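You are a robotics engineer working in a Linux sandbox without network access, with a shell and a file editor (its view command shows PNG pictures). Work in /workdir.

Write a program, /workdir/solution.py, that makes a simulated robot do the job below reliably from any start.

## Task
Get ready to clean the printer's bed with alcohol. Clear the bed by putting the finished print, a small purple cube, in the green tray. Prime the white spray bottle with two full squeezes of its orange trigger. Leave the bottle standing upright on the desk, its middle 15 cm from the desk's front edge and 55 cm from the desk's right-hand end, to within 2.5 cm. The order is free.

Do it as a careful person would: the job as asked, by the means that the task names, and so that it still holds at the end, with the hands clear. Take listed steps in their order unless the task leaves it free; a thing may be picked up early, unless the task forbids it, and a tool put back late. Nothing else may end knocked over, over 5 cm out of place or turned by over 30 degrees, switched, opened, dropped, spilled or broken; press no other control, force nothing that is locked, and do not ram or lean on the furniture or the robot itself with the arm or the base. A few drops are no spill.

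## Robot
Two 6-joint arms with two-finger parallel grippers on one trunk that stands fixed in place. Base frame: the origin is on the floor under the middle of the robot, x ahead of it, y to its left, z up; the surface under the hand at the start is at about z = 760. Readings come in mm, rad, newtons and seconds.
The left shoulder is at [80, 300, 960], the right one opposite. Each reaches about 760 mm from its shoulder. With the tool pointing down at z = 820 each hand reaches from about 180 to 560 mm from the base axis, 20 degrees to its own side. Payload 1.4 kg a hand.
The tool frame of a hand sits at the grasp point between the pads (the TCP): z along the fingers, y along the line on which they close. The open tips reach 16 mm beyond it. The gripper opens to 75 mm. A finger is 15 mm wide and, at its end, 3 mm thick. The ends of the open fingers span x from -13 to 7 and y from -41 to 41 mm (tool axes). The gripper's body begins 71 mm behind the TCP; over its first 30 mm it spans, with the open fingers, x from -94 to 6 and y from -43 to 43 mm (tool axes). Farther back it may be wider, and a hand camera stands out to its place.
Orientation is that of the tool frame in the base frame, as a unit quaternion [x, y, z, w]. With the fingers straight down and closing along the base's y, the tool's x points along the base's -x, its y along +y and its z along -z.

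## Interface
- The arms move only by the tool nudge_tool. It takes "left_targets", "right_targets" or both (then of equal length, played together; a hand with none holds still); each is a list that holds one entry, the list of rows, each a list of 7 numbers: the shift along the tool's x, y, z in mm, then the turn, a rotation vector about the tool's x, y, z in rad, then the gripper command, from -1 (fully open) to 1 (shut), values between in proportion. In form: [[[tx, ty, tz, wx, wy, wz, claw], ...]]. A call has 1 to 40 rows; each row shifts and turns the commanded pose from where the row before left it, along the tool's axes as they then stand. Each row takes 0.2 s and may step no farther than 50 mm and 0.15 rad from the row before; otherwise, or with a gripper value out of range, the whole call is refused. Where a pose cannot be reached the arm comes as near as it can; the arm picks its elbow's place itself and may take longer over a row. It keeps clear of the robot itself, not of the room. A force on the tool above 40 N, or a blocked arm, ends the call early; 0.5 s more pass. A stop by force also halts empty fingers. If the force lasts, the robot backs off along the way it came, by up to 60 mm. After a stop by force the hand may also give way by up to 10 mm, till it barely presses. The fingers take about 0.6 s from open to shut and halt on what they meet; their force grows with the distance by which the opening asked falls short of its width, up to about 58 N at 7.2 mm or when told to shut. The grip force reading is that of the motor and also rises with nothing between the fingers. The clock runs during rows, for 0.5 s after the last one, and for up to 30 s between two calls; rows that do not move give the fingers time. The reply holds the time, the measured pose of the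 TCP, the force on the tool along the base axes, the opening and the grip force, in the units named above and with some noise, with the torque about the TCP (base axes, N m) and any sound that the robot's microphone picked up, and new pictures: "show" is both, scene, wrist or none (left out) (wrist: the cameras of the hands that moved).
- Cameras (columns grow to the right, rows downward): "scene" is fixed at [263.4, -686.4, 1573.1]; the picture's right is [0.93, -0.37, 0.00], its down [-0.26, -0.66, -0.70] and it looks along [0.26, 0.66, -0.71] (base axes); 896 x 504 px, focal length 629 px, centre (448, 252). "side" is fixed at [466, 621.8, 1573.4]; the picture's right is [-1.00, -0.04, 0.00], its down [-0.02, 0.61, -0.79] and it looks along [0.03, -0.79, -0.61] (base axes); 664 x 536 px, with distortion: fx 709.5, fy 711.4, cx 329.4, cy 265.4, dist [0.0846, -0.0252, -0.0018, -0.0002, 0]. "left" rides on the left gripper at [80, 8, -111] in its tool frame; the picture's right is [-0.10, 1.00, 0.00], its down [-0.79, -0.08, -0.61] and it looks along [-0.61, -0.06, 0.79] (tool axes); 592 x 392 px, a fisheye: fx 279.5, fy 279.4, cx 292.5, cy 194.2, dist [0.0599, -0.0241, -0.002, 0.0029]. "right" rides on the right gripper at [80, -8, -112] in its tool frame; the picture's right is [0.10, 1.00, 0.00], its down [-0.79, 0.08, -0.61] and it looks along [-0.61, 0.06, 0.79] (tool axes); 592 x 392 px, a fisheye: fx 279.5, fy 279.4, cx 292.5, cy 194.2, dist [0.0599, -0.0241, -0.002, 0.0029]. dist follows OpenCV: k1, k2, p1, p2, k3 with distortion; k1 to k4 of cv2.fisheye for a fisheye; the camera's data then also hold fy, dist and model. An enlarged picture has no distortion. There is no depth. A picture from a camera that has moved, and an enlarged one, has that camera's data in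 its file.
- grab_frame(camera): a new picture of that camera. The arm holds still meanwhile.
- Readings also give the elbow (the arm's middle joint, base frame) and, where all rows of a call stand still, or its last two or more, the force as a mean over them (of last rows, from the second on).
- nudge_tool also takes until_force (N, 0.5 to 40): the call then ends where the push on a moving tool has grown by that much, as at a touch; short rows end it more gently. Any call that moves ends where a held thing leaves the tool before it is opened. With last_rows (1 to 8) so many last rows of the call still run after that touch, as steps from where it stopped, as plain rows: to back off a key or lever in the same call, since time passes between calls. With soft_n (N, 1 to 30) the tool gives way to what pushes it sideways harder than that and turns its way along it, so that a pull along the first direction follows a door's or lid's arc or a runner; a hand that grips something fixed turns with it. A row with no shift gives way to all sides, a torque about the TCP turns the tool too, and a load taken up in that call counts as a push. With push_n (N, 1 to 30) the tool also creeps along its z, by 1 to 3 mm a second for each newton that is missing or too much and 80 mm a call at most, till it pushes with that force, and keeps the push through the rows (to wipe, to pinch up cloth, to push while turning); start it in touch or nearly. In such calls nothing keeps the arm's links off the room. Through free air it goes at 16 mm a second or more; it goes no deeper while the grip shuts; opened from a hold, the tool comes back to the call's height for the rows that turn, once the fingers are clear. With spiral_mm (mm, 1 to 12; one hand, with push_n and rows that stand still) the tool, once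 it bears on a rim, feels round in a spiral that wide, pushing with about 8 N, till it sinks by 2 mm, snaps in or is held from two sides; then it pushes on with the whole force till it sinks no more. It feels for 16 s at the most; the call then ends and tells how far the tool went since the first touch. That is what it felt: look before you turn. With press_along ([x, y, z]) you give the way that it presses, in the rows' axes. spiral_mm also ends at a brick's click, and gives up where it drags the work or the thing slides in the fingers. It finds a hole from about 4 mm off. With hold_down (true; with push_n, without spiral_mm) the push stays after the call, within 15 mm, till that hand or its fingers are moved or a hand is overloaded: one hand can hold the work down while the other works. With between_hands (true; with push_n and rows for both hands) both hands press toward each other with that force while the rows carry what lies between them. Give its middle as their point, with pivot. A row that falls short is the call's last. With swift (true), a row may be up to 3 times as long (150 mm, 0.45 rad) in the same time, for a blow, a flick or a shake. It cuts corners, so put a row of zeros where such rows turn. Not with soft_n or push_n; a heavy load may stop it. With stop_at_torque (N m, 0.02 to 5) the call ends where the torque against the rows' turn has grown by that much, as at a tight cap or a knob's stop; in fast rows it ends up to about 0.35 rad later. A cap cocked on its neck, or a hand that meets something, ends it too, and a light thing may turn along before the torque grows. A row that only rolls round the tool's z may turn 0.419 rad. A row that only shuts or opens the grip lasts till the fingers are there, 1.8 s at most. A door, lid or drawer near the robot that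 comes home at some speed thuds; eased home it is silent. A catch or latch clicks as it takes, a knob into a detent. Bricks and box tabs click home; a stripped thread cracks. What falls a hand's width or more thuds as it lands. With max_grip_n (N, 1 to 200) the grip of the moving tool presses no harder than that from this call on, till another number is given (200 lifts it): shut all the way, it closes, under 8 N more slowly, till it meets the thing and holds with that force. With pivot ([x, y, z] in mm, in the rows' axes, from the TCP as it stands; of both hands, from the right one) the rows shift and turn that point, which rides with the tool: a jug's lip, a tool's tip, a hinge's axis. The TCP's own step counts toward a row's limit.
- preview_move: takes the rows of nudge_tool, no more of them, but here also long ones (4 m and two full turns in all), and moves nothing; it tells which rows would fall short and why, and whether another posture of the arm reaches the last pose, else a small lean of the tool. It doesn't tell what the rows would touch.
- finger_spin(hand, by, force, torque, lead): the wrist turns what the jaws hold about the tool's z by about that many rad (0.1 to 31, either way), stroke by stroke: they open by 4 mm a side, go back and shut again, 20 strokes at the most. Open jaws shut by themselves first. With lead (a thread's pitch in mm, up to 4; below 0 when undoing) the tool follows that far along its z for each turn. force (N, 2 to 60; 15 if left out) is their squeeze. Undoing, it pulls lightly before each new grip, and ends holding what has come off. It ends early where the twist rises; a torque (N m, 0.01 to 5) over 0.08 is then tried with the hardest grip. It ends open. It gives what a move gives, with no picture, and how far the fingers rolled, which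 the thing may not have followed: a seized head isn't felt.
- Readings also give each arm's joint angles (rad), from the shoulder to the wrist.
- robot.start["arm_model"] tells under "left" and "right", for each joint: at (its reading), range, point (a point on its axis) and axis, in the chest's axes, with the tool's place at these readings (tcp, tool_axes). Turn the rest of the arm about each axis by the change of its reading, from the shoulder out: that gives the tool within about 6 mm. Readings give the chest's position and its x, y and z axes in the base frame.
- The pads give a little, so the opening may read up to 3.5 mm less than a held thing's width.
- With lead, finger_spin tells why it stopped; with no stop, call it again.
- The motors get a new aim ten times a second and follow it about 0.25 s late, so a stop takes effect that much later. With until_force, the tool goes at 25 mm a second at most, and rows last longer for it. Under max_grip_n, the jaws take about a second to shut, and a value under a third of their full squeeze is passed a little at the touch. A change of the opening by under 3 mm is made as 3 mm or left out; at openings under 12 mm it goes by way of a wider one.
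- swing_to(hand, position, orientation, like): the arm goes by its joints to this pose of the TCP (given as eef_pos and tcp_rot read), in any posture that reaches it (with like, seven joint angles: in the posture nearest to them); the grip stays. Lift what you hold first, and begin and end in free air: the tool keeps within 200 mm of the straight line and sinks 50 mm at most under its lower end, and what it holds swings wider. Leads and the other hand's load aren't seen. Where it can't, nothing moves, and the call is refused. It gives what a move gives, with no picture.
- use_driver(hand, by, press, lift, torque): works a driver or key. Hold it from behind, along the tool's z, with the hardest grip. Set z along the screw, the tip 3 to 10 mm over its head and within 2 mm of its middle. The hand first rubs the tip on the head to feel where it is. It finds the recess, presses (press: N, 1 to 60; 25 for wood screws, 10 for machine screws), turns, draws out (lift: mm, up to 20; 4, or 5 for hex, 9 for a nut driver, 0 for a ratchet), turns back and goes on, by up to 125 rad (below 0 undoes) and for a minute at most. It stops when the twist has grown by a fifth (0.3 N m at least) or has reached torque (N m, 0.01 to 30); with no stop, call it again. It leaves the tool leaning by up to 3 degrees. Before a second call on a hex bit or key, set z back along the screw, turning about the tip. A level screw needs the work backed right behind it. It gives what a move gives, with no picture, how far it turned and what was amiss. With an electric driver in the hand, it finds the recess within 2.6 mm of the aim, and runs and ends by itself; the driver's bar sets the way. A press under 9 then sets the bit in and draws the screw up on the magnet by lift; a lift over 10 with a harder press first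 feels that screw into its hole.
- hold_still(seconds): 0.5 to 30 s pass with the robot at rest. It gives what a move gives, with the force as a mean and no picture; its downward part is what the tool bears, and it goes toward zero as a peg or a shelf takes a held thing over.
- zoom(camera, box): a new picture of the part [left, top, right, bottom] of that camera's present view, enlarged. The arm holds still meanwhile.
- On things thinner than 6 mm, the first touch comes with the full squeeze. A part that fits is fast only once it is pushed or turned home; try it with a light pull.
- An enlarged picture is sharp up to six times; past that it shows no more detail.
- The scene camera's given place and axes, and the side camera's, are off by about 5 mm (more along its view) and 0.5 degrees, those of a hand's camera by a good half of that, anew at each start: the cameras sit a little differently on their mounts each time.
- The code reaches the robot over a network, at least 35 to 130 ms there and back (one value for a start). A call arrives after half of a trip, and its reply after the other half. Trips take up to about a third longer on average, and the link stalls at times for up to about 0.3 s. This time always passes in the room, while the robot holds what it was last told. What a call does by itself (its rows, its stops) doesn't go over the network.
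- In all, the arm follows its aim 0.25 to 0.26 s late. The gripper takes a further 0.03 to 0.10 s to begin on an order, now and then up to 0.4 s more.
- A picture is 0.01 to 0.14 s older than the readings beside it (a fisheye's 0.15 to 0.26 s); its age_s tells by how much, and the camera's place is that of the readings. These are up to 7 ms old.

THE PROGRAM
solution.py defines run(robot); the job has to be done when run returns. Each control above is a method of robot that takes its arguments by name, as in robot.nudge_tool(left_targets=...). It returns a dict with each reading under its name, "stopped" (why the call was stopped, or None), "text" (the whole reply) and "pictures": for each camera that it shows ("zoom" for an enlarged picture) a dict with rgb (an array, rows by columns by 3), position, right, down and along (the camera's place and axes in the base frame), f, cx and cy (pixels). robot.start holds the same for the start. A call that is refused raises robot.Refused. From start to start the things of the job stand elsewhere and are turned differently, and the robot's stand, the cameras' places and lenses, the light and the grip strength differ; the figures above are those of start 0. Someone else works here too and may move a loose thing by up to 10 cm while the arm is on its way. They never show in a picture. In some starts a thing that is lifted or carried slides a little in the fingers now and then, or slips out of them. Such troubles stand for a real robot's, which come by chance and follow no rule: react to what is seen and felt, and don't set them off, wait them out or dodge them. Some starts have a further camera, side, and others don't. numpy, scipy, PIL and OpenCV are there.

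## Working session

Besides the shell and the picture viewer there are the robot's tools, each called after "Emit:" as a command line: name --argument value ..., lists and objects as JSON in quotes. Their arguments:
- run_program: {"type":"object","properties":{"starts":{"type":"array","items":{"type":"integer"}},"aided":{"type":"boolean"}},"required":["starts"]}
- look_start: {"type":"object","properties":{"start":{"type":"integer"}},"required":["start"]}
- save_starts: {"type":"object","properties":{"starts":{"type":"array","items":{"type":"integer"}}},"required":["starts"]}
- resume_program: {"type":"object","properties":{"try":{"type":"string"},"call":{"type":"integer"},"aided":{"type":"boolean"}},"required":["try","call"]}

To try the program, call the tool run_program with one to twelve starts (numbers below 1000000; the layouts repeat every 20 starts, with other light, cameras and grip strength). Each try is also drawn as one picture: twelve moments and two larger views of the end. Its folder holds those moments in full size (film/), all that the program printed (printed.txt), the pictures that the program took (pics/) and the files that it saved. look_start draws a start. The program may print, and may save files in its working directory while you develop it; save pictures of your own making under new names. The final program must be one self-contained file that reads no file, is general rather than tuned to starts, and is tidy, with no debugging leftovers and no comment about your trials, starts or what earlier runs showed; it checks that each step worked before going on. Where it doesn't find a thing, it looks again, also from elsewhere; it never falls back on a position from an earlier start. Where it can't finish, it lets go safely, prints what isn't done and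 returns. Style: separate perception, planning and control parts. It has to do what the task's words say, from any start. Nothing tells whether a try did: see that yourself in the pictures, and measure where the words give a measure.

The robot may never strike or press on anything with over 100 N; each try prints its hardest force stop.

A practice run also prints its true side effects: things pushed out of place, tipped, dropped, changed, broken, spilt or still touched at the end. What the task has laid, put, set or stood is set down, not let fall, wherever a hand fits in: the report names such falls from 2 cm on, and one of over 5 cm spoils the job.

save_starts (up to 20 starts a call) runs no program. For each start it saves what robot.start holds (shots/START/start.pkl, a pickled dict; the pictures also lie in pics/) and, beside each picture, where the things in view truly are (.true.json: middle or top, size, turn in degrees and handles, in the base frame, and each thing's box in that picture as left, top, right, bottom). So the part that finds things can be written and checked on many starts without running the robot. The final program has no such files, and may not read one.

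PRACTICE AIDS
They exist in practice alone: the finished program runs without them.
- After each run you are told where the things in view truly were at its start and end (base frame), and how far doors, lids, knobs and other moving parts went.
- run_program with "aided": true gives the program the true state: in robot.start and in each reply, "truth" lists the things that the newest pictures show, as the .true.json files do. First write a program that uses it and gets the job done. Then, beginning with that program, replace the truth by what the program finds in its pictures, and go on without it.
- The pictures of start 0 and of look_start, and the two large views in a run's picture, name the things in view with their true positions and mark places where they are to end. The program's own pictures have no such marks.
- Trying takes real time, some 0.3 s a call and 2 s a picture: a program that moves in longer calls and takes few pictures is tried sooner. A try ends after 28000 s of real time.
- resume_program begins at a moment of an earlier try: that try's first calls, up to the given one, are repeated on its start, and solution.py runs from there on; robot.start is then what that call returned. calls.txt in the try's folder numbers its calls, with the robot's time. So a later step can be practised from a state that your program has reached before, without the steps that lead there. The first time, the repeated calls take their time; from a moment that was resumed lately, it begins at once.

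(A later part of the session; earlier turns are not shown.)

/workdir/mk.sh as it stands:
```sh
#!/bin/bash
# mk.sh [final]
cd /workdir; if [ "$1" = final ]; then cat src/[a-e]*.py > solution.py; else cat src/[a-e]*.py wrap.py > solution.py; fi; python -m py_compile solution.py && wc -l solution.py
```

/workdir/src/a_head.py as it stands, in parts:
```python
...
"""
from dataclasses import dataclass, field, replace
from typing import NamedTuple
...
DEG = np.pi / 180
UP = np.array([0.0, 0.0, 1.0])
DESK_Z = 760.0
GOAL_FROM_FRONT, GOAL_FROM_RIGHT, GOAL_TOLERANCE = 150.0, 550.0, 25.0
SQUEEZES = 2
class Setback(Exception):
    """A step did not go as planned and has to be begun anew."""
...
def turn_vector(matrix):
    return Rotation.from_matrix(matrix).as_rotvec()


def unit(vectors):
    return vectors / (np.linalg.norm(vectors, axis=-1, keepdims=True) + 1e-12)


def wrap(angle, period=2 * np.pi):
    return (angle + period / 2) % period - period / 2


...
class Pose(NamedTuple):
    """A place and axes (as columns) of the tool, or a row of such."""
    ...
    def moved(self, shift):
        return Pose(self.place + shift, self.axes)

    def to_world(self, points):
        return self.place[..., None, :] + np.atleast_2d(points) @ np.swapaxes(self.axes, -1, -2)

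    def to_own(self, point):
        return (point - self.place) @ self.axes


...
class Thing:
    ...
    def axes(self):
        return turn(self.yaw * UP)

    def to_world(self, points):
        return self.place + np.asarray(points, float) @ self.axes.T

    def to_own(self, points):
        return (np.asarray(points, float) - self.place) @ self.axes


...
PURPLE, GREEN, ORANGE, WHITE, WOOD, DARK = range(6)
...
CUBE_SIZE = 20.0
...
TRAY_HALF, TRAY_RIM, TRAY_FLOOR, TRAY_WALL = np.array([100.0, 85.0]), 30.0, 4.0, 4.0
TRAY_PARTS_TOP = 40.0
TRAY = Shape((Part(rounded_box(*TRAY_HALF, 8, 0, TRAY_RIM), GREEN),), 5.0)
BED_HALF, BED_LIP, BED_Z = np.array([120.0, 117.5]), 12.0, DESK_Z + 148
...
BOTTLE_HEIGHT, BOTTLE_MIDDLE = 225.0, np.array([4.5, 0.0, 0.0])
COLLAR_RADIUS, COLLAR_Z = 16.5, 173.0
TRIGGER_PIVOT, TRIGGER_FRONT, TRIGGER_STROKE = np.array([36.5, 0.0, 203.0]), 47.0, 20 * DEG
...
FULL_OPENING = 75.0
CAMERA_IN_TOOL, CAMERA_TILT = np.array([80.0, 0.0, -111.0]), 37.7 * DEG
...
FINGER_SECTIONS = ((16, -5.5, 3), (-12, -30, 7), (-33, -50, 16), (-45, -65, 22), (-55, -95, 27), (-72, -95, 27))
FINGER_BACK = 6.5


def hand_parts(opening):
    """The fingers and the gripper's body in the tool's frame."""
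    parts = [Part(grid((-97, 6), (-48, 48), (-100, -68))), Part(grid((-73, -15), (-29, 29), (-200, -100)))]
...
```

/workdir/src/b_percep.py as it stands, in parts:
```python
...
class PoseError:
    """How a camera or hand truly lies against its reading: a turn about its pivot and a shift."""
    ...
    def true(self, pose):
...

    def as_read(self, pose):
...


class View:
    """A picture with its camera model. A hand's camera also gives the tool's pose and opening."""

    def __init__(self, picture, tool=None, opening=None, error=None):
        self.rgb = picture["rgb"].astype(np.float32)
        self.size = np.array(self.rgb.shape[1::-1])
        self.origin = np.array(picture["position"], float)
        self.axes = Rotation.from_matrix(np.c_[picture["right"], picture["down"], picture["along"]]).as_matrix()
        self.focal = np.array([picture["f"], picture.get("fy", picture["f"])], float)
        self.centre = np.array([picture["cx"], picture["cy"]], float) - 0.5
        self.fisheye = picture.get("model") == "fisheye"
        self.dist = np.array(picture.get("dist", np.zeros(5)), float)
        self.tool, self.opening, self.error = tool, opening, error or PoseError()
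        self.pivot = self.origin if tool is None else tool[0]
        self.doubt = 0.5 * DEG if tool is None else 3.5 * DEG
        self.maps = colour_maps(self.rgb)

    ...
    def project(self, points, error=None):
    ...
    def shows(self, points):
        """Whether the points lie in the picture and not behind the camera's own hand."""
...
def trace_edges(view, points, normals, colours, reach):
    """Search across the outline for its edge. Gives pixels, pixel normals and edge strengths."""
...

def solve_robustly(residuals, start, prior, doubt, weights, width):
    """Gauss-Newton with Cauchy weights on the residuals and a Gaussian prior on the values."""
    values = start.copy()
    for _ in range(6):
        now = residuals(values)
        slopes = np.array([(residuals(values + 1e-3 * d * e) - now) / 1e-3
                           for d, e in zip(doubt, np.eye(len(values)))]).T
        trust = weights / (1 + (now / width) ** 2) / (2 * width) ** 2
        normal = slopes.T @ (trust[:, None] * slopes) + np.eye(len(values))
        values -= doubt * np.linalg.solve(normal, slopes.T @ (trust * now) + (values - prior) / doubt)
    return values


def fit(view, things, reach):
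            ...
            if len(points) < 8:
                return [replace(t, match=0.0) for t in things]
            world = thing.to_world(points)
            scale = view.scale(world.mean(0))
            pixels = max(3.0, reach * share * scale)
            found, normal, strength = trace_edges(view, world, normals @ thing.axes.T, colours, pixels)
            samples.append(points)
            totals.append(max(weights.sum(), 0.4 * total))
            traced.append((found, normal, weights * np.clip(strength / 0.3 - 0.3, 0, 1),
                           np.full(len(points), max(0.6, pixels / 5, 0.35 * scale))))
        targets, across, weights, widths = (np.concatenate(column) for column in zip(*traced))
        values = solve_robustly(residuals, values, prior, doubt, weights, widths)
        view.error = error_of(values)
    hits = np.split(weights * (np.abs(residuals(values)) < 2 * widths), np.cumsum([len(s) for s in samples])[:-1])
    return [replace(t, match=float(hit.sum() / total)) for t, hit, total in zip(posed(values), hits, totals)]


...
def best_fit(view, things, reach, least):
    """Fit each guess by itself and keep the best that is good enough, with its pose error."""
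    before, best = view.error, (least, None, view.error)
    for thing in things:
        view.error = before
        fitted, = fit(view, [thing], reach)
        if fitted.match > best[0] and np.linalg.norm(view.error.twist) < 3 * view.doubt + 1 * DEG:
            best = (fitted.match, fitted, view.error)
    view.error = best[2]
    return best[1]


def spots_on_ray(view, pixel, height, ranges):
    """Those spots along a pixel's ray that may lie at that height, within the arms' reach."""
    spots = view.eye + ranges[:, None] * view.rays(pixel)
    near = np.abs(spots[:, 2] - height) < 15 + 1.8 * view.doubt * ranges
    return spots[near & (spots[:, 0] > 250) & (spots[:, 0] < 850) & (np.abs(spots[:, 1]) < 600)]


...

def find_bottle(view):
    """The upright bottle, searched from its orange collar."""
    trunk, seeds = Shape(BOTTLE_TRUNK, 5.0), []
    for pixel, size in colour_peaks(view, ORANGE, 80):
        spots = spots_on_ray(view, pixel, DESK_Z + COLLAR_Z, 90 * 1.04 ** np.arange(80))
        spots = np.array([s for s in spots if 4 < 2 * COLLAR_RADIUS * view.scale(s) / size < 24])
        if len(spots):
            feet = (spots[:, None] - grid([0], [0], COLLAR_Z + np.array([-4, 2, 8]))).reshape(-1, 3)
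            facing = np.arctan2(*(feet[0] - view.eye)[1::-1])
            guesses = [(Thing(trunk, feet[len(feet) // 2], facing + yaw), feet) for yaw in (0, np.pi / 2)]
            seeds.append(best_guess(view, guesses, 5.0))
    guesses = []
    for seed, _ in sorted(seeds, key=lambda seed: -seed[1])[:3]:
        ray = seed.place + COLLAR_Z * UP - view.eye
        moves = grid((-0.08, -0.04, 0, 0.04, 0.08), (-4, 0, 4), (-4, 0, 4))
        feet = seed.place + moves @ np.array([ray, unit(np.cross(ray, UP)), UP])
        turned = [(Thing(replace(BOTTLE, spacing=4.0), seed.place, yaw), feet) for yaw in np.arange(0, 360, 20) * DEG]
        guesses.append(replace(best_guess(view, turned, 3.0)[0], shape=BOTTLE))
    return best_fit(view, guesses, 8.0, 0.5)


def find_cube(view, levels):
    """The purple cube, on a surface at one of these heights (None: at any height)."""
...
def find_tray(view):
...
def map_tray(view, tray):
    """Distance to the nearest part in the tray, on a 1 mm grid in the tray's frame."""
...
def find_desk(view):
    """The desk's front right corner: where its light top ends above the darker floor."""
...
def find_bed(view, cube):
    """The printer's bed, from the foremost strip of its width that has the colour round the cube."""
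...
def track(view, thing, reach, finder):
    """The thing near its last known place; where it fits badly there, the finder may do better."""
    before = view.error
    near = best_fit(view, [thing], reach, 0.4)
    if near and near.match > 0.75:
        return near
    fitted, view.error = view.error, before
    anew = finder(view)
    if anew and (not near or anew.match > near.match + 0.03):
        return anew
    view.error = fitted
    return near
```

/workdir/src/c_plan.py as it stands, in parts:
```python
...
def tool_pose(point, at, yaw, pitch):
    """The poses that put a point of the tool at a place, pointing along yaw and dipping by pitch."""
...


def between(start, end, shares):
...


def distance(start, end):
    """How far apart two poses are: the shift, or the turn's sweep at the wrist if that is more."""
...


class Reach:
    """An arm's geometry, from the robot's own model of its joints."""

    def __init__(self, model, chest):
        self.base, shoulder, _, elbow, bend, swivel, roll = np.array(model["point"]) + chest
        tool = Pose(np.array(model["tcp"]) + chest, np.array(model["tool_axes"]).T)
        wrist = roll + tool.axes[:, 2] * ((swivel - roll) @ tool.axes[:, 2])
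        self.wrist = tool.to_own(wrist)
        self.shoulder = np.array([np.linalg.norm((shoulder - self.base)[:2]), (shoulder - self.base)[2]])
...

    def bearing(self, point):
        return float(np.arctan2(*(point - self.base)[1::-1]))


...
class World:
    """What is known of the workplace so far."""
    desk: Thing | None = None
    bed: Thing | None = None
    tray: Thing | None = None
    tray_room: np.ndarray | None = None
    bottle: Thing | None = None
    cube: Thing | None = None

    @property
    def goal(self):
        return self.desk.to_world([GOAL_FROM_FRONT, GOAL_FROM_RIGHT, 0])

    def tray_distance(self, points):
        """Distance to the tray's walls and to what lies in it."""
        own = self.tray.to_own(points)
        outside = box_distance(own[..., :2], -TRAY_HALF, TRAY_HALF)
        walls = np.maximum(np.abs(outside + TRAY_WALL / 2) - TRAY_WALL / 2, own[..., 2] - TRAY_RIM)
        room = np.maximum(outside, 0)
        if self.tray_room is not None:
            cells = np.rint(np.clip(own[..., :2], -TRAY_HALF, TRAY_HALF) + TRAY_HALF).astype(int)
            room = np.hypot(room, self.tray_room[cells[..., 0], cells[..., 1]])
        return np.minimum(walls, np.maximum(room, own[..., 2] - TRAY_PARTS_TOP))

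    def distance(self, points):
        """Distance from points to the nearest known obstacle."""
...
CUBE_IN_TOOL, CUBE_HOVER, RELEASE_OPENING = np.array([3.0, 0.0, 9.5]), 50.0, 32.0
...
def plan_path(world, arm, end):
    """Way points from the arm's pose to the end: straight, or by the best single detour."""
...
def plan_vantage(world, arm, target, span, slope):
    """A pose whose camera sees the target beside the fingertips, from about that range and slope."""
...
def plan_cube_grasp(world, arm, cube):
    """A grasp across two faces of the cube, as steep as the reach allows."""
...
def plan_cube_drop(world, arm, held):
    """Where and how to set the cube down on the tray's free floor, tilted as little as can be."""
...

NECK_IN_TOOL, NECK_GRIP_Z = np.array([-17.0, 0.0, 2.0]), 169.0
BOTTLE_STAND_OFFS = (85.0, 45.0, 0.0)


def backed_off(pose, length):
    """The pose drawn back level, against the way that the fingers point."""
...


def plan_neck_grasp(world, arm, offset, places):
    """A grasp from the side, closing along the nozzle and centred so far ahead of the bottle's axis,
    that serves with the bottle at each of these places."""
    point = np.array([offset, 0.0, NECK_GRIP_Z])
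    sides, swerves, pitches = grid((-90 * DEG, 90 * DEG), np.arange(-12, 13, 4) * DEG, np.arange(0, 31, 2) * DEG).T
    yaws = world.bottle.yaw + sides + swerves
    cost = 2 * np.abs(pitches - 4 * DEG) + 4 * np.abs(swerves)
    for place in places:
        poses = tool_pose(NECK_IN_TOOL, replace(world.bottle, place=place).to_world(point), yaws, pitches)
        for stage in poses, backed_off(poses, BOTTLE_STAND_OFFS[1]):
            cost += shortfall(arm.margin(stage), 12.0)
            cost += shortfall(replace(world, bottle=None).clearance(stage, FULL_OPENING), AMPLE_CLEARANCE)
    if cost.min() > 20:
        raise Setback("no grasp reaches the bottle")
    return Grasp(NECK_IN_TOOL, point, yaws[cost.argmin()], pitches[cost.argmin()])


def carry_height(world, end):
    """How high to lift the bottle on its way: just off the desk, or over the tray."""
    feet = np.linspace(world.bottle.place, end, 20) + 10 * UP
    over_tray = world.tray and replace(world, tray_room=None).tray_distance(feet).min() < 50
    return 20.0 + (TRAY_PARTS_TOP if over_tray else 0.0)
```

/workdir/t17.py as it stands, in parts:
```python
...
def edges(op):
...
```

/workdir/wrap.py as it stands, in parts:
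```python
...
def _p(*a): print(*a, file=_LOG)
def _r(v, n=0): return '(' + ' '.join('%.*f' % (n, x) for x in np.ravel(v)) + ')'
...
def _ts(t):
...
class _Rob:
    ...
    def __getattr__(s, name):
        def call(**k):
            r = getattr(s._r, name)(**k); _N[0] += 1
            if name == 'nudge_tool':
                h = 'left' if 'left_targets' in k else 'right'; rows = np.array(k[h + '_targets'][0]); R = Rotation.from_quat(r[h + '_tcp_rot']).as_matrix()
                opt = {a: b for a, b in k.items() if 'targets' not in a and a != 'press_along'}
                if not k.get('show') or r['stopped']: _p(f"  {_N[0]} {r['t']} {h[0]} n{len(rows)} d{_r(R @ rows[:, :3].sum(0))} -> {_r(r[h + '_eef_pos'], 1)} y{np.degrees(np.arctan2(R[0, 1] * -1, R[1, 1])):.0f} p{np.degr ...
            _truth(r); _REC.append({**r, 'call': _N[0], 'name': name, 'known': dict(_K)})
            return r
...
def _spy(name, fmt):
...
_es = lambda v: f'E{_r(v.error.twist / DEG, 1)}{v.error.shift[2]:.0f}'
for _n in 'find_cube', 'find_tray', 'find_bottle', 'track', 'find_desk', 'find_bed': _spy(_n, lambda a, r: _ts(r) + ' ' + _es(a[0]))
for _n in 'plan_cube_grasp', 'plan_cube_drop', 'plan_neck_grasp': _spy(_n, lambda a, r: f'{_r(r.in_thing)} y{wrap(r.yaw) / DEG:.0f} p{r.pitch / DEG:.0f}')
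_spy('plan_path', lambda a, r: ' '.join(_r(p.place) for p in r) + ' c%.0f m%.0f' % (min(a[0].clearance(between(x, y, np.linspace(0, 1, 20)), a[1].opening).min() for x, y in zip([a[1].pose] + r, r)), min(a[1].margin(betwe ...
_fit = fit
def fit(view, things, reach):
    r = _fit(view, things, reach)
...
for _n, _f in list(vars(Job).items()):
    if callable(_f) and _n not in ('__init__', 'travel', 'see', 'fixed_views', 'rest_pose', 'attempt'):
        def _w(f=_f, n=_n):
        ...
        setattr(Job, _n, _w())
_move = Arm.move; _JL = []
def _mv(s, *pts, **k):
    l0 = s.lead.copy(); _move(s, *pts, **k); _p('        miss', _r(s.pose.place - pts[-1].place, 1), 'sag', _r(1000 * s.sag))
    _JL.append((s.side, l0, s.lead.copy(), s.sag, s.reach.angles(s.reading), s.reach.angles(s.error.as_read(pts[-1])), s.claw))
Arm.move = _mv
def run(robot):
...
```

```bash
cd /workdir && cp -r src src_old1 && python - <<'E'
import re
p='src/a_head.py'; s=open(p).read()
s=s.replace('''FINGER_BACK = 6.5
''','''FINGER_BACK = 6.5
# A finger's inner and outer edge as its hand's camera sees them; y counts from the pad.
FINGER_EDGES = (((-7.6, -0.1, 11.2), (-18.1, -0.1, -0.8), (-40.0, 1.5, -24.8)),
                ((7.9, 2.0, 11.2), (7.9, 6.4, -13.5), (7.9, 19.4, -44.8)))
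''')
s=s.replace('from dataclasses import','from contextlib import contextmanager\nfrom dataclasses import')
open(p,'w').write(s)

p='src/b_percep.py'; s=open(p).read()
s=s.replace('''    def __init__(self, picture, tool=None, opening=None, error=None):''','''    def __init__(self, picture, tool=None, opening=None, error=None, mount=(0, 0, 0)):''')
s=s.replace('''        self.pivot = self.origin if tool is None else tool[0]
        self.doubt = 0.5 * DEG if tool is None else 3.5 * DEG
''','''        self.pivot, self.doubt, self.most_twist = self.origin, 0.5 * DEG, 2.5 * DEG
        if tool is not None:
            self.origin = self.origin + tool.axes @ mount
            self.pivot, self.doubt, self.most_twist = tool.place, 3.5 * DEG, 11.5 * DEG
''')
s=s.replace("np.linalg.norm(view.error.twist) < 3 * view.doubt + 1 * DEG","np.linalg.norm(view.error.twist) < view.most_twist")
s=s.replace("15 + 1.8 * view.doubt * ranges","15 + 0.55 * view.most_twist * ranges")
s=s.replace('''def find_bottle(view):''','''def find_mount(view):
    """How far a hand's camera sits from its given place, in the tool's frame, by its fingers' edges."""
    eye, points, normals = view.tool.to_own(view.eye), [], []
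    for side in (-1, 1):
        for outward, edge in zip((-side, side), FINGER_EDGES):
            corners = (np.array(edge) + [0, view.opening / 2, 0]) * [1, side, 1]
            for start, end in zip(corners, corners[1:]):
                normal = unit(np.cross(end - start, start - eye))
                points += list(np.linspace(start, end, 7))
                normals += [view.tool.axes @ normal * np.sign(normal[1]) * outward] * 7

    def residuals(trial):
        return ((view.project(view.tool.to_world(points - trial)) - targets) * across).sum(1)

    mount = np.zeros(3)
    for reach in 16, 10, 5, 3:
        targets, across, strength = trace_edges(view, view.tool.to_world(points - mount), np.array(normals), DARK, reach)
        weights = edge_weights(strength)
        mount = solve_robustly(residuals, mount, np.zeros(3), np.full(3, 4.0), weights, reach / 5)
    hits = (weights * (np.abs(residuals(mount)) < 1.2)).reshape(4, -1).mean(1)
    return mount if hits.min() > 0.4 else None


def find_bottle(view):''')
s=s.replace('''def solve_robustly(''','''def edge_weights(strength):
    return np.clip(strength / 0.3 - 0.3, 0, 1)


def solve_robustly(''')
s=s.replace("weights * np.clip(strength / 0.3 - 0.3, 0, 1),","weights * edge_weights(strength),")
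open(p,'w').write(s)

p='src/c_plan.py'; s=open(p).read()
s=s.replace('''    def bearing(self, point):''','''    def levers(self, angles):
        """How fast the TCP rises with each joint, in m per rad."""
        return np.array([self.pose(angles + 1e-3 * step).place[2] for step in np.eye(6)]) - self.pose(angles).place[2]

    def bearing(self, point):''')
s=s.replace('''NECK_IN_TOOL, NECK_GRIP_Z = np.array([-17.0, 0.0, 2.0]), 169.0
BOTTLE_STAND_OFFS = (85.0, 45.0, 0.0)
''','''# The fingers' slanted edge meets the bottle's axis: under the collar to carry, on it to squeeze.
NECK_IN_TOOL = np.array([-15.5, 0.0, 3.0])
CARRY_POINT, CARRY_OPENING = np.array([0.0, 0.0, 160.0]), 49.0
SQUEEZE_POINT = np.array([(TRIGGER_FRONT - COLLAR_RADIUS) / 2, 0.0, 168.0])
BOTTLE_STAND_OFFS = (85.0, 48.0, 22.0)
''')
s=s.replace('''def plan_neck_grasp(world, arm, offset, places):
    """A grasp from the side, closing along the nozzle and centred so far ahead of the bottle's axis,
    that serves with the bottle at each of these places."""
    point = np.array([offset, 0.0, NECK_GRIP_Z])
''','''def plan_neck_grasp(world, arm, point, places):
    """A grasp from the side, closing along the nozzle, that serves with the bottle at each of these places."""
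''')
s=s.replace("return 20.0 + (TRAY_PARTS_TOP","return 22.0 + (TRAY_PARTS_TOP")
open(p,'w').write(s)
E
cat > src/d_control.py <<'E'
# =============================================================================
# Control: move one arm, work its gripper and look through its camera
# =============================================================================

# Friction lets each joint rest this far behind its command, whichever way it last turned.
JOINT_PLAY = np.array([2.5, 11.0, 7.0, 6.0, 4.0, 3.0]) / 1000
JOINT_STIFFNESS = np.array([80.0, 80.0, 80.0, 10.0, 10.0, 10.0])
MOST_SAG, MOST_LOAD, MOST_MISS = 0.04, 14.0, 35.0


class Arm:
    """One arm, with its latest readings and the pose error that its pictures have shown.

    The joints are soft, so their command has four parts: the angles wanted, a lead that takes up
    their play, the bend that a load (N) gives them, and the sag, which is what else the readings show.
    """

    def __init__(self, robot, side):
        self.robot, self.side = robot, side
        self.reach = Reach(robot.start["arm_model"][side], np.array(robot.start["chest position"]))
        self.error, self.claw, self.mount = PoseError(), -1.0, None
        self._note(robot.start, anew=True)
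        self._view(robot.start["pictures"][side])

    def _note(self, reply, anew):
        turned = Rotation.from_quat(reply[f"{self.side}_tcp_rot"]).as_matrix()
        self.reading = Pose(np.array(reply[f"{self.side}_eef_pos"], float), turned)
        self.opening = reply[f"{self.side}_gripper_width"]
        if anew:
            self.command, self.lead, self.load = self.reach.angles(self.reading), np.zeros(6), 0.0

    def _view(self, picture):
        if self.mount is None:
            self.mount = find_mount(View(picture, self.reading, self.opening))
        return View(picture, self.reading, self.opening, self.error, np.zeros(3) if self.mount is None else self.mount)

    def _play(self, rows, **options):
        """Run the rows; gives the last reply, which tells if they were stopped."""
        for first in range(0, len(rows), 40):
            batch = [[float(value) for value in row] for row in rows[first:first + 40]]
            reply = self.robot.nudge_tool(**{f"{self.side}_targets": [batch]}, **options)
            self._note(reply, anew=reply["stopped"] or "out of reach" in reply["text"])
            if reply["stopped"]:
                break
        return reply

    def _still(self, count):
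        return [[0, 0, 0, 0, 0, 0, self.claw]] * count

    def _bend(self, angles, load):
        return load * self.reach.levers(angles) / JOINT_STIFFNESS

    def _follow(self, poses, sag, load):
        """Go through the poses, while the allowances for sag and load change to those given."""
        angles, rows = self.reach.angles(self.reading), []
        allowances = np.linspace(np.r_[self.sag, self.load], np.r_[sag, load], len(poses) + 1)[1:]
        for pose, allowance in zip(poses, allowances):
            step = self.reach.angles(self.error.as_read(pose)) - angles
            step[(np.abs(step) < 0.002 + 0.15 * JOINT_PLAY) & (step * self.lead <= 0)] = 0
            angles, self.lead = angles + step, np.where(step == 0, self.lead, JOINT_PLAY * np.sign(step))
            command = angles + self.lead + allowance[:6] + self._bend(angles, allowance[6])
            before, self.command = self.reach.pose(self.command), command.clip(*self.reach.limits.T)
            after = self.reach.pose(self.command)
            shift, swing = before.to_own(after.place), turn_vector(before.axes.T @ after.axes)
            parts = 1 + int(max(np.linalg.norm(shift) / 45, np.linalg.norm(swing) / 0.14))
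            stops = between(before, after, np.linspace(0, 1, parts + 1))
            rows += [[*(b - a) @ axes, *swing / parts, self.claw] for a, b, axes in zip(stops.place, stops.place[1:], stops.axes)]
        self.load = load
        stopped = self._play(rows)["stopped"]
        if stopped:
            raise Setback(f"the {self.side} arm was {stopped}")

    @property
    def pose(self):
        return self.error.true(self.reading)

    @property
    def sag(self):
        angles = self.reach.angles(self.reading)
        return (self.command - self.lead - self._bend(angles, self.load) - angles).clip(-MOST_SAG, MOST_SAG)

    def margin(self, poses):
        return self.reach.margin(self.error.as_read(poses))

    def miss(self, pose):
        return np.linalg.norm(self.pose.place - pose.place)

    def move(self, *points, speed=120.0):
        """Go through the poses in straight lines, at that speed in mm a second."""
        poses = []
        for start, end in zip((self.pose,) + points, points):
            count = 2 + int(distance(start, end) / min(0.2 * speed, 20))
            poses += map(Pose, *between(start, end, np.arange(1, count + 1) / count))
        self._follow(poses, self.sag, self.load)
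        if self.miss(points[-1]) > MOST_MISS:
            raise Setback(f"the {self.side} hand did not get to its place")

    def settle(self, pose, tolerance, tries=3):
        """Take out what the soft joints leave over of a move to this pose."""
        for _ in range(tries):
            if self.miss(pose) > tolerance:
                self.move(pose, speed=80.0)

    def hop(self, pose, sag=None, load=None):
        """One short step. A loaded arm trails so far that a longer call would count as blocked."""
        poses = list(map(Pose, *between(self.pose, pose, (0.5, 1))))
        self._follow(poses, self.sag if sag is None else sag, self.load if load is None else load)

    def take_weight(self, sag):
        """Bear more and more of what the hand holds, until it comes off its support."""
        start = self.pose
        while self.pose.place[2] < start.place[2] + 7:
            if self.load > MOST_LOAD:
                raise Setback("a thing does not come off the desk")
            self.hop(start.moved(10 * UP), sag, self.load + (0.7 if self.load else 2.5))

    def give_weight(self, pose, sag):
        """Sink to the pose and hand the load over to what is below."""
        for load in np.linspace(self.load, 0, 6)[1:]:
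            self.hop(pose, sag, load)

    def set_opening(self, opening, steps=1):
        claws = np.linspace(1 - 2 * self.opening / FULL_OPENING, 1 - 2 * opening / FULL_OPENING, steps + 1)[1:].clip(-1, 1)
        self.claw = claws[-1]
        return self._play([[0, 0, 0, 0, 0, 0, claw] for claw in claws] + self._still(1), max_grip_n=200)

    def grip(self, force):
        """Shut the fingers with that force."""
        self.claw = 1.0
        return self._play(self._still(3), max_grip_n=force)

    def look(self):
        return self._view(self._play(self._still(1), show="wrist")["pictures"][self.side])

    def zoom(self, view, points):
        """An enlarged picture of the part of the last view that holds these points."""
        pixels = view.project(points)
        box = np.clip([pixels.min(0) - 12, pixels.max(0) + 12], 0, view.size).astype(int)
        self.error = view.error
        return self._view(self.robot.zoom(camera=self.side, box=box.ravel().tolist())["pictures"]["zoom"])


E
cat > src/e_job.py <<'E'
# =============================================================================
# The job
# =============================================================================

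CUBE_LEVELS = (BED_Z, DESK_Z + TRAY_FLOOR / 2)
CUBE_GRIP, BOTTLE_GRIP, FULL_GRIP = 25.0, 40.0, 200.0
NEAR_GOAL = GOAL_TOLERANCE / 2
ATTEMPTS = 8


def any_cube(view):
    return find_cube(view, CUBE_LEVELS)


class Job:
    """Each step looks first and returns True if its part is done; otherwise it acts, and is run again."""

    def __init__(self, robot):
        self.robot, self.world = robot, World()
        self.left, self.right = Arm(robot, "left"), Arm(robot, "right")
        self.fixed_cameras = [name for name in ("scene", "side") if name in robot.start["pictures"]]
        self.cube_grasp, self.squeezes = None, 0

    def attempt(self, step):
        for _ in range(ATTEMPTS):
            try:
                if step():
                    return True
            except (Setback, self.robot.Refused) as setback:
                print(f"Setback: {setback}.")
        return False

    # ---- getting about and looking ----

    def travel(self, arm, pose):
        if distance(arm.pose, pose) > 12:
            arm.move(*plan_path(self.world, arm, pose))

    def rest_pose(self, arm):
        """High over the desk's front edge, where the right hand sees the corner, the tray and the goal."""
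        if arm is self.left:
            return tool_pose(np.zeros(3), np.array([330.0, 270.0, 1060.0]), 0.0, 50 * DEG)
        corner = self.world.desk.place if self.world.desk else np.array([380.0, -510.0, DESK_Z])
        return tool_pose(CAMERA_IN_TOOL, corner + [-150, 320, 340], 0.0, 72 * DEG)

    def see(self, arm, finder):
        """Look through the hand's camera; a find also tells how the hand truly lies."""
        view = arm.look()
        thing = finder(view)
        if thing:
            arm.error = view.error
        return thing

    def see_again(self, arm, thing, least=0.5):
        """A close look at a thing that was just measured; it must still be in its place."""
        def refit(view):
            view.doubt = 0.7 * DEG
            return best_fit(view, [thing], 6.0, least)

        seen = self.see(arm, refit)
        if not seen or np.linalg.norm(seen.place - thing.place) > 12:
            raise Setback("a thing has moved as the hand came near")
        return seen

    def fixed_views(self):
        for name in self.fixed_cameras:
            yield View(self.robot.grab_frame(camera=name)["pictures"][name])

    def search(self, arm, finder, name):
        """Find a thing roughly: from here, from the fixed cameras, then from all over the desk."""
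        def views():
            yield arm.look()
            yield from self.fixed_views()
            side = np.sign(arm.reach.base[1])
            for x, y in (560, 150), (680, 50), (450, 100), (600, 350), (450, 300):
                self.travel(arm, plan_vantage(self.world, arm, np.array([x, side * y, DESK_Z + 60]), 450, 45 * DEG))
                yield arm.look()

        for view in views():
            thing = finder(view)
            if thing:
                return thing
        raise Setback(f"the {name} was not found")

    def overview(self):
        """Measure the desk's corner, the tray and the bottle in one picture; gives those that it shows."""
        arm = self.right
        self.travel(self.left, self.rest_pose(self.left))
        self.travel(arm, self.rest_pose(arm))
        view = arm.look()
        found = {"tray": find_tray(view), "desk": find_desk(view)}
        by_tray = view.error
        found["bottle"] = track(view, self.world.bottle, 15.0, find_bottle)
        view.error = by_tray
        found = {name: thing for name, thing in found.items() if thing}
        found = dict(zip(found, fit(view, list(found.values()), 12.0)))
        if found["desk"].match < 0.5:
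            arm.move(arm.pose.moved([-20, -40, 20]))
            raise Setback("the desk's corner was not found")
        arm.error = view.error
        self.world.note(**found)
        return found

    def get_ready(self):
        if not self.world.desk:
            for arm in self.left, self.right:
                rest = self.rest_pose(arm)
                arm.move(arm.pose.moved(min(100, rest.place[2] - arm.pose.place[2]) * UP), rest)
        self.overview()
        return distance(self.right.pose, self.rest_pose(self.right)) < 40

    # ---- the cube ----

    def inspect_tray(self):
        """Measure the tray and map what lies in it."""
        arm = self.right
        tray = self.world.tray or self.search(arm, find_tray, "tray")
        self.travel(arm, plan_vantage(self.world, arm, tray.place, 400, 65 * DEG))
        view = arm.look()
        self.world.tray = tray = find_tray(view)
        if not tray:
            raise Setback("the tray is no longer where it was")
        view = arm.zoom(view, tray.to_world(TRAY.parts[0].corners))
        self.world.tray = tray = track(view, tray, 6.0, find_tray) or tray
        self.world.tray_room = map_tray(view, tray)
        arm.error = view.error

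    def inspect_cube(self, rough):
        arm = self.right
        self.travel(arm, plan_vantage(self.world, arm, rough.place, 260, 35 * DEG))
        view = arm.look()
        cube = any_cube(view)
        if not cube:
            raise Setback("the cube is no longer where it was")
        if cube.level == BED_Z:
            cube, self.world.bed = fit(view, [cube, find_bed(view, cube)], 12.0)
        arm.error = view.error
        return cube

    def holds_cube(self):
        return self.right.claw > 0.9 and 0.6 * CUBE_SIZE < self.right.opening < 1.5 * CUBE_SIZE

    def pick_cube(self, cube):
        arm = self.right
        self.cube_grasp = grasp = plan_cube_grasp(self.world, arm, cube)
        self.travel(arm, grasp.pose(cube).moved(CUBE_HOVER * UP))
        seen = self.see(arm, lambda view: track(view, cube, 6.0, any_cube))
        if not seen or np.linalg.norm(seen.place - cube.place) > 30:
            raise Setback("the cube has moved as the hand came near")
        try:
            arm.move(grasp.pose(seen).moved(CUBE_HOVER / 2 * UP), speed=80.0)
            seen = self.see_again(arm, seen)
            arm.move(grasp.pose(seen), speed=50.0)
            arm.settle(grasp.pose(seen), 6.0)
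            arm.grip(CUBE_GRIP)
            if not self.holds_cube():
                arm.set_opening(FULL_OPENING)
                raise Setback("the cube was missed")
        finally:
            arm.move(grasp.pose(seen).moved(CUBE_HOVER * UP), speed=80.0)

    def put_cube(self):
        arm = self.right
        for _ in range(4):
            drop, tray = plan_cube_drop(self.world, arm, self.cube_grasp), self.world.tray
            self.travel(arm, drop.pose(tray).moved(CUBE_HOVER * UP))
            if not self.holds_cube():
                raise Setback("the cube has slipped from the fingers")
            self.world.note(tray=self.see(arm, lambda view: track(view, tray, 20.0, find_tray)))
            if distance(drop.pose(tray), drop.pose(self.world.tray)) < 20:
                break
        pose = drop.pose(self.world.tray)
        try:
            arm.settle(pose.moved(CUBE_HOVER * UP), 6.0)
            arm.move(pose.moved(15 * UP), speed=60.0)
            arm.move(pose, speed=40.0)
            arm.settle(pose, 8.0)
            arm.set_opening(RELEASE_OPENING)
        finally:
            arm.move(pose.moved(CUBE_HOVER * UP), speed=80.0)

    def clear_bed(self):
        arm = self.right
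        if not self.holds_cube():
            arm.set_opening(FULL_OPENING)
            cube = self.search(arm, any_cube, "cube")
            if self.world.in_tray(cube):
                return True
            if self.world.tray_room is None:
                self.inspect_tray()
            cube = self.inspect_cube(cube)
            if self.world.in_tray(cube):
                return True
            self.pick_cube(cube)
        self.put_cube()
        return False

    # ---- the bottle ----

    def inspect_bottle(self):
        arm = self.left
        self.world.bottle = self.world.bottle or self.search(arm, find_bottle, "bottle")
        self.travel(arm, plan_vantage(self.world, arm, self.world.bottle.place + 130 * UP, 330, 25 * DEG))
        self.world.bottle = self.see(arm, find_bottle)
        if not self.world.bottle:
            raise Setback("the bottle is no longer where it was")

    @contextmanager
    def round_neck(self, point, opening, places=()):
        """Bring the left hand's open fingers round the bottle's neck, and take them away again."""
        arm, world = self.left, self.world
        arm.set_opening(opening)
        self.inspect_bottle()
        grasp = plan_neck_grasp(world, arm, point, [world.bottle.place, *places])
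        first, *others = stand_offs(arm, grasp.pose(world.bottle))
        self.travel(arm, backed_off(grasp.pose(world.bottle), first))
        rough, world.bottle = world.bottle, self.see(arm, lambda view: track(view, world.bottle, 6.0, find_bottle))
        if not world.bottle or distance(*(Pose(b.place, b.axes) for b in (rough, world.bottle))) > 45:
            raise Setback("the bottle has moved as the hand came near")
        try:
            for back in others:
                arm.move(backed_off(grasp.pose(world.bottle), back), speed=80.0)
                world.bottle = self.see_again(arm, world.bottle)
            arm.settle(backed_off(grasp.pose(world.bottle), others[-1]), 4.5)
            arm.move(grasp.pose(world.bottle), speed=50.0)
            arm.settle(grasp.pose(world.bottle), 4.0)
            yield grasp
        finally:
            arm.set_opening(opening, steps=3)
            arm.move(backed_off(arm.pose, BOTTLE_STAND_OFFS[1] + 10), speed=60.0)

    def carry_bottle(self, measured):
        """Carry the bottle to the goal; a measurement beside the desk's corner tells the way best."""
        arm, world = self.left, self.world
        with self.round_neck(CARRY_POINT, CARRY_OPENING, [world.goal]):
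            bottle = world.bottle
            if not measured or np.linalg.norm(measured.place - bottle.place) > 35:
                measured = bottle
            shift = (world.goal - measured.to_world(BOTTLE_MIDDLE)) * [1, 1, 0]
            lift = carry_height(world, bottle.place + shift) * UP
            sag = arm.sag
            arm.grip(BOTTLE_GRIP)
            start, width = arm.pose, arm.opening
            if not 22 < width < 40:
                raise Setback("the bottle was missed")
            try:
                arm.take_weight(sag)
                for pose in hops(arm.pose, start.moved(lift), start.moved(lift + shift), start.moved(8 * UP + shift)):
                    arm.hop(pose)
                    if abs(arm.opening - width) > 6 or arm.pose.place[2] > pose.place[2] + 15:
                        raise Setback("the bottle has slipped in the fingers")
            finally:
                shift = (arm.pose.place - start.place) * [1, 1, 0]
                world.bottle = replace(bottle, place=bottle.place + shift)
                arm.give_weight(start.moved(shift), sag)

    def place_bottle(self):
        bottle = self.overview().get("bottle")
        if bottle and np.linalg.norm((self.world.goal - bottle.to_world(BOTTLE_MIDDLE))[:2]) < NEAR_GOAL:
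            return True
        self.carry_bottle(bottle)
        return False

    def prime_bottle(self):
        arm, world = self.left, self.world
        with self.round_neck(SQUEEZE_POINT, FULL_OPENING) as grasp:
            while self.squeezes < SQUEEZES:
                replies = [arm.set_opening(63.0), arm.grip(FULL_GRIP)]
                clicked = any("click" in str(reply.get("heard")) for reply in replies)
                self.squeezes += clicked
                arm.set_opening(63.0, steps=4)
                arm.set_opening(FULL_OPENING)
                world.bottle = self.see_again(arm, world.bottle)
                arm.settle(grasp.pose(world.bottle), 4.0)
                if not clicked:
                    raise Setback("the trigger did not go all the way")
        return True


def run(robot):
    job = Job(robot)
    job.attempt(job.get_ready)
    print(job.attempt(job.clear_bed))
    print(job.attempt(job.place_bottle))
    print(job.attempt(job.prime_bottle))
    print(job.attempt(job.place_bottle))
    print(job.attempt(job.clear_bed))
E
python - <<'E'
p='/workdir/src/c_plan.py'; s=open(p).read()
s=s.replace('''    bottle: Thing | None = None
    cube: Thing | None = None
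''','''    bottle: Thing | None = None

    def note(self, desk=None, tray=None, bottle=None):
        """Take in new measurements. The tray looks the same turned half round, but its map does not."""
        if tray and self.tray:
            tray = replace(tray, yaw=self.tray.yaw + wrap(tray.yaw - self.tray.yaw, np.pi))
        self.desk, self.tray, self.bottle = desk or self.desk, tray or self.tray, bottle or self.bottle

    def in_tray(self, cube):
        return bool(self.tray and cube.level != BED_Z
                    and (np.abs(self.tray.to_own(cube.place)[:2]) < TRAY_HALF - TRAY_WALL).all())
''')
s=s.replace('''def plan_neck_grasp(''','''def stand_offs(arm, pose):
    """How far short of the grasp the hand halts to look; the farthest halt only where it can be reached."""
    return BOTTLE_STAND_OFFS[int(arm.margin(backed_off(pose, BOTTLE_STAND_OFFS[0])) < 8):]


def plan_neck_grasp(''')
s=s.replace('''class Reach:''','''def hops(*points):
    """Poses a short step apart along straight lines through these."""
    for start, end in zip(points, points[1:]):
        count = 1 + int(np.linalg.norm(end.place - start.place) / 22)
        yield from map(Pose, *between(start, end, np.arange(1, count + 1) / count))


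class Reach:''')
open(p,'w').write(s)
p='/workdir/src/b_percep.py'; s=open(p).read()
s=s.replace("near = best_fit(view, [thing], reach, 0.4)","near = best_fit(view, [thing], reach, 0.5) if thing else None")
open(p,'w').write(s)
p='/workdir/wrap.py'; s=open(p).read()
s=s.replace("_move = Arm.move; _JL = []","_move = Arm._follow; _JL = []")
s=s.replace('''def _mv(s, *pts, **k):
    l0 = s.lead.copy(); _move(s, *pts, **k); _p('        miss', _r(s.pose.place - pts[-1].place, 1), 'sag', _r(1000 * s.sag))''','''def _mv(s, pts, *a):
    l0 = s.lead.copy(); _move(s, pts, *a); _p('        miss', _r(s.pose.place - pts[-1].place, 1), 'sag', _r(1000 * s.sag), f'L{s.load:.1f}' if s.load else '')''')
s=s.replace("Arm.move = _mv","Arm._follow = _mv")
s=s.replace("'rest_pose', 'attempt')","'rest_pose', 'attempt', 'holds_cube', 'see_again', 'round_neck')")
s=s.replace("_fit = fit\n","""_spy('find_mount', lambda a, r: 'None' if r is None else _r(r, 1))
_sa = Job.see_again
def _sa2(s, arm, *a, **k):
    r = _sa(s, arm, *a, **k); _p('   ', f'[{_N[0]}] again', _ts(r), _es(arm)); return r
Job.see_again = _sa2
_fit = fit
""")
s=s.replace("'track', 'find_desk', 'find_bed'","'track', 'find_desk'")
s=s.replace("if 'sound' in l or 'short' in l or 'heard' in l]","if 'out of reach' in l or 'heard' in l]")
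open(p,'w').write(s)
E
./mk.sh && python - <<'E'
from dev import *
import tr
for n in list(range(20))+list(range(100,120)):
    S=tr.start(n)
    class R: start=S
    print(n,*[None if (m:=Arm(R,h).mount) is None else m.round(1) for h in('left','right')],end=' | ')
E
```

```text
1469 solution.py
0 [-0.7 -0.   3.1] [ 0.2  2.1 -3.1] | 1 [-0.1 -0.1 -0.5] [ 2.9  5.3 -2.3] | 2 [ 0.  -1.6  1.5] [ 1.3 -0.7  5. ] | 3 [-2.6  0.7  2.2] [-0.1  3.6 -0.2] | 4 [ 4.7  1.9 -2.9] [ 0.9 -1.5 -3.1] | 5 [-2.5 -2.1  1.8] [ 1.8 -1.5  8.1] | 6 [-4.1  1.4  1.6] [-1.4 -1.5 -0.8] | 7 [ 1.5 -1.  -4. ] [-3.8  0.7  1.9] | 8 [0.4 2.2 0.1] [ 2.4  1.7 -2.7] | 9 [ 4.2 -0.8 -1.4] [-2.6  1.5  1.3] | 10 [ 2.5  0.5 -0.2] [ 0.6 -1.6 -1.1] | 11 [ 0.8 -0.3 -0. ] [-0.8  0.6 -4.3] | 12 [-5.3  0.3  3.7] [-1.2  0.4 -1. ] | 13 [-3.7 -4.  -1.8] None | 14 [ 0.1 -0.4  3.2] [-0.9 -1.5 -2.4] | 15 [-1.8  0.9  1.9] [ 0.3  0.8 -3. ] | 16 [-0.9 -0.2 -0.2] [-2.   0.1  4.1] | 17 [-2.6  1.2  1.3] [2.2 4.9 2.1] | 18 [ 0.7 -0.6 -0.1] [ 3.6  0.2 -5.3] | 19 [-1.  -2.8  0.8] [-1.1 -0.7 -1.2] | 100 [-2.2  2.   0.1] [ 0.9  0.9 -0.3] | 101 [ 2.6  0.4 -3. ] [ 3.5 -1.  -4.3] | 102 [ 1.6 -0.7  0.8] [-1.1 -1.3  2. ] | 103 [-3.  -2.5  0.6] [-2.9 -0.9  3.2] | 104 [ 5.8  3.4 -2.3] [-1.1 -0.7 -0.2] | 105 [ 0.3  3.4 -1.9] None | 106 [ 0.1  1.3 -0.8] [ 4.   0.1 -2.2] | 107 [ 0.8 -1.3  0.7] [ 0.7 -1.3  4.5] | 108 [-1.7  0.4  4.1] [-0.3  0.6 -0.7] | 109 [ 1.9 -1.7  0.1] [-1.7 -1.2  2.2] | 110 [ 2.4  0.6 -0.4] [ 0.6 -1.3  1.4] | 111 [-1.9 -1.3 -1.6] [-0.2  1.2  3. ] | 112 [-2.8 -3.6  0.6] [-4.1 -0.4  5.8] | 113 [-0.6 -1.  -2.9] None | 114 [ 2.   0.8 -3.3] [0.5 0.6 1. ] | 115 [-0.3  5.2  1.5] [-0.1 -3.2 -0.7] | 116 [-2.3 -1.5  5.7] [ 0.9 -1.1 -1.5] | 117 [ 2.5  1.9 -7.5] [ 2.4 -0.4 -3. ] | 118 [-1.7  1.4 -1. ] [-0.   2.9  1.1] | 119 [-0.6 -1.3 -3.5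] [-3.6 -0.8 -1. ] | 
```

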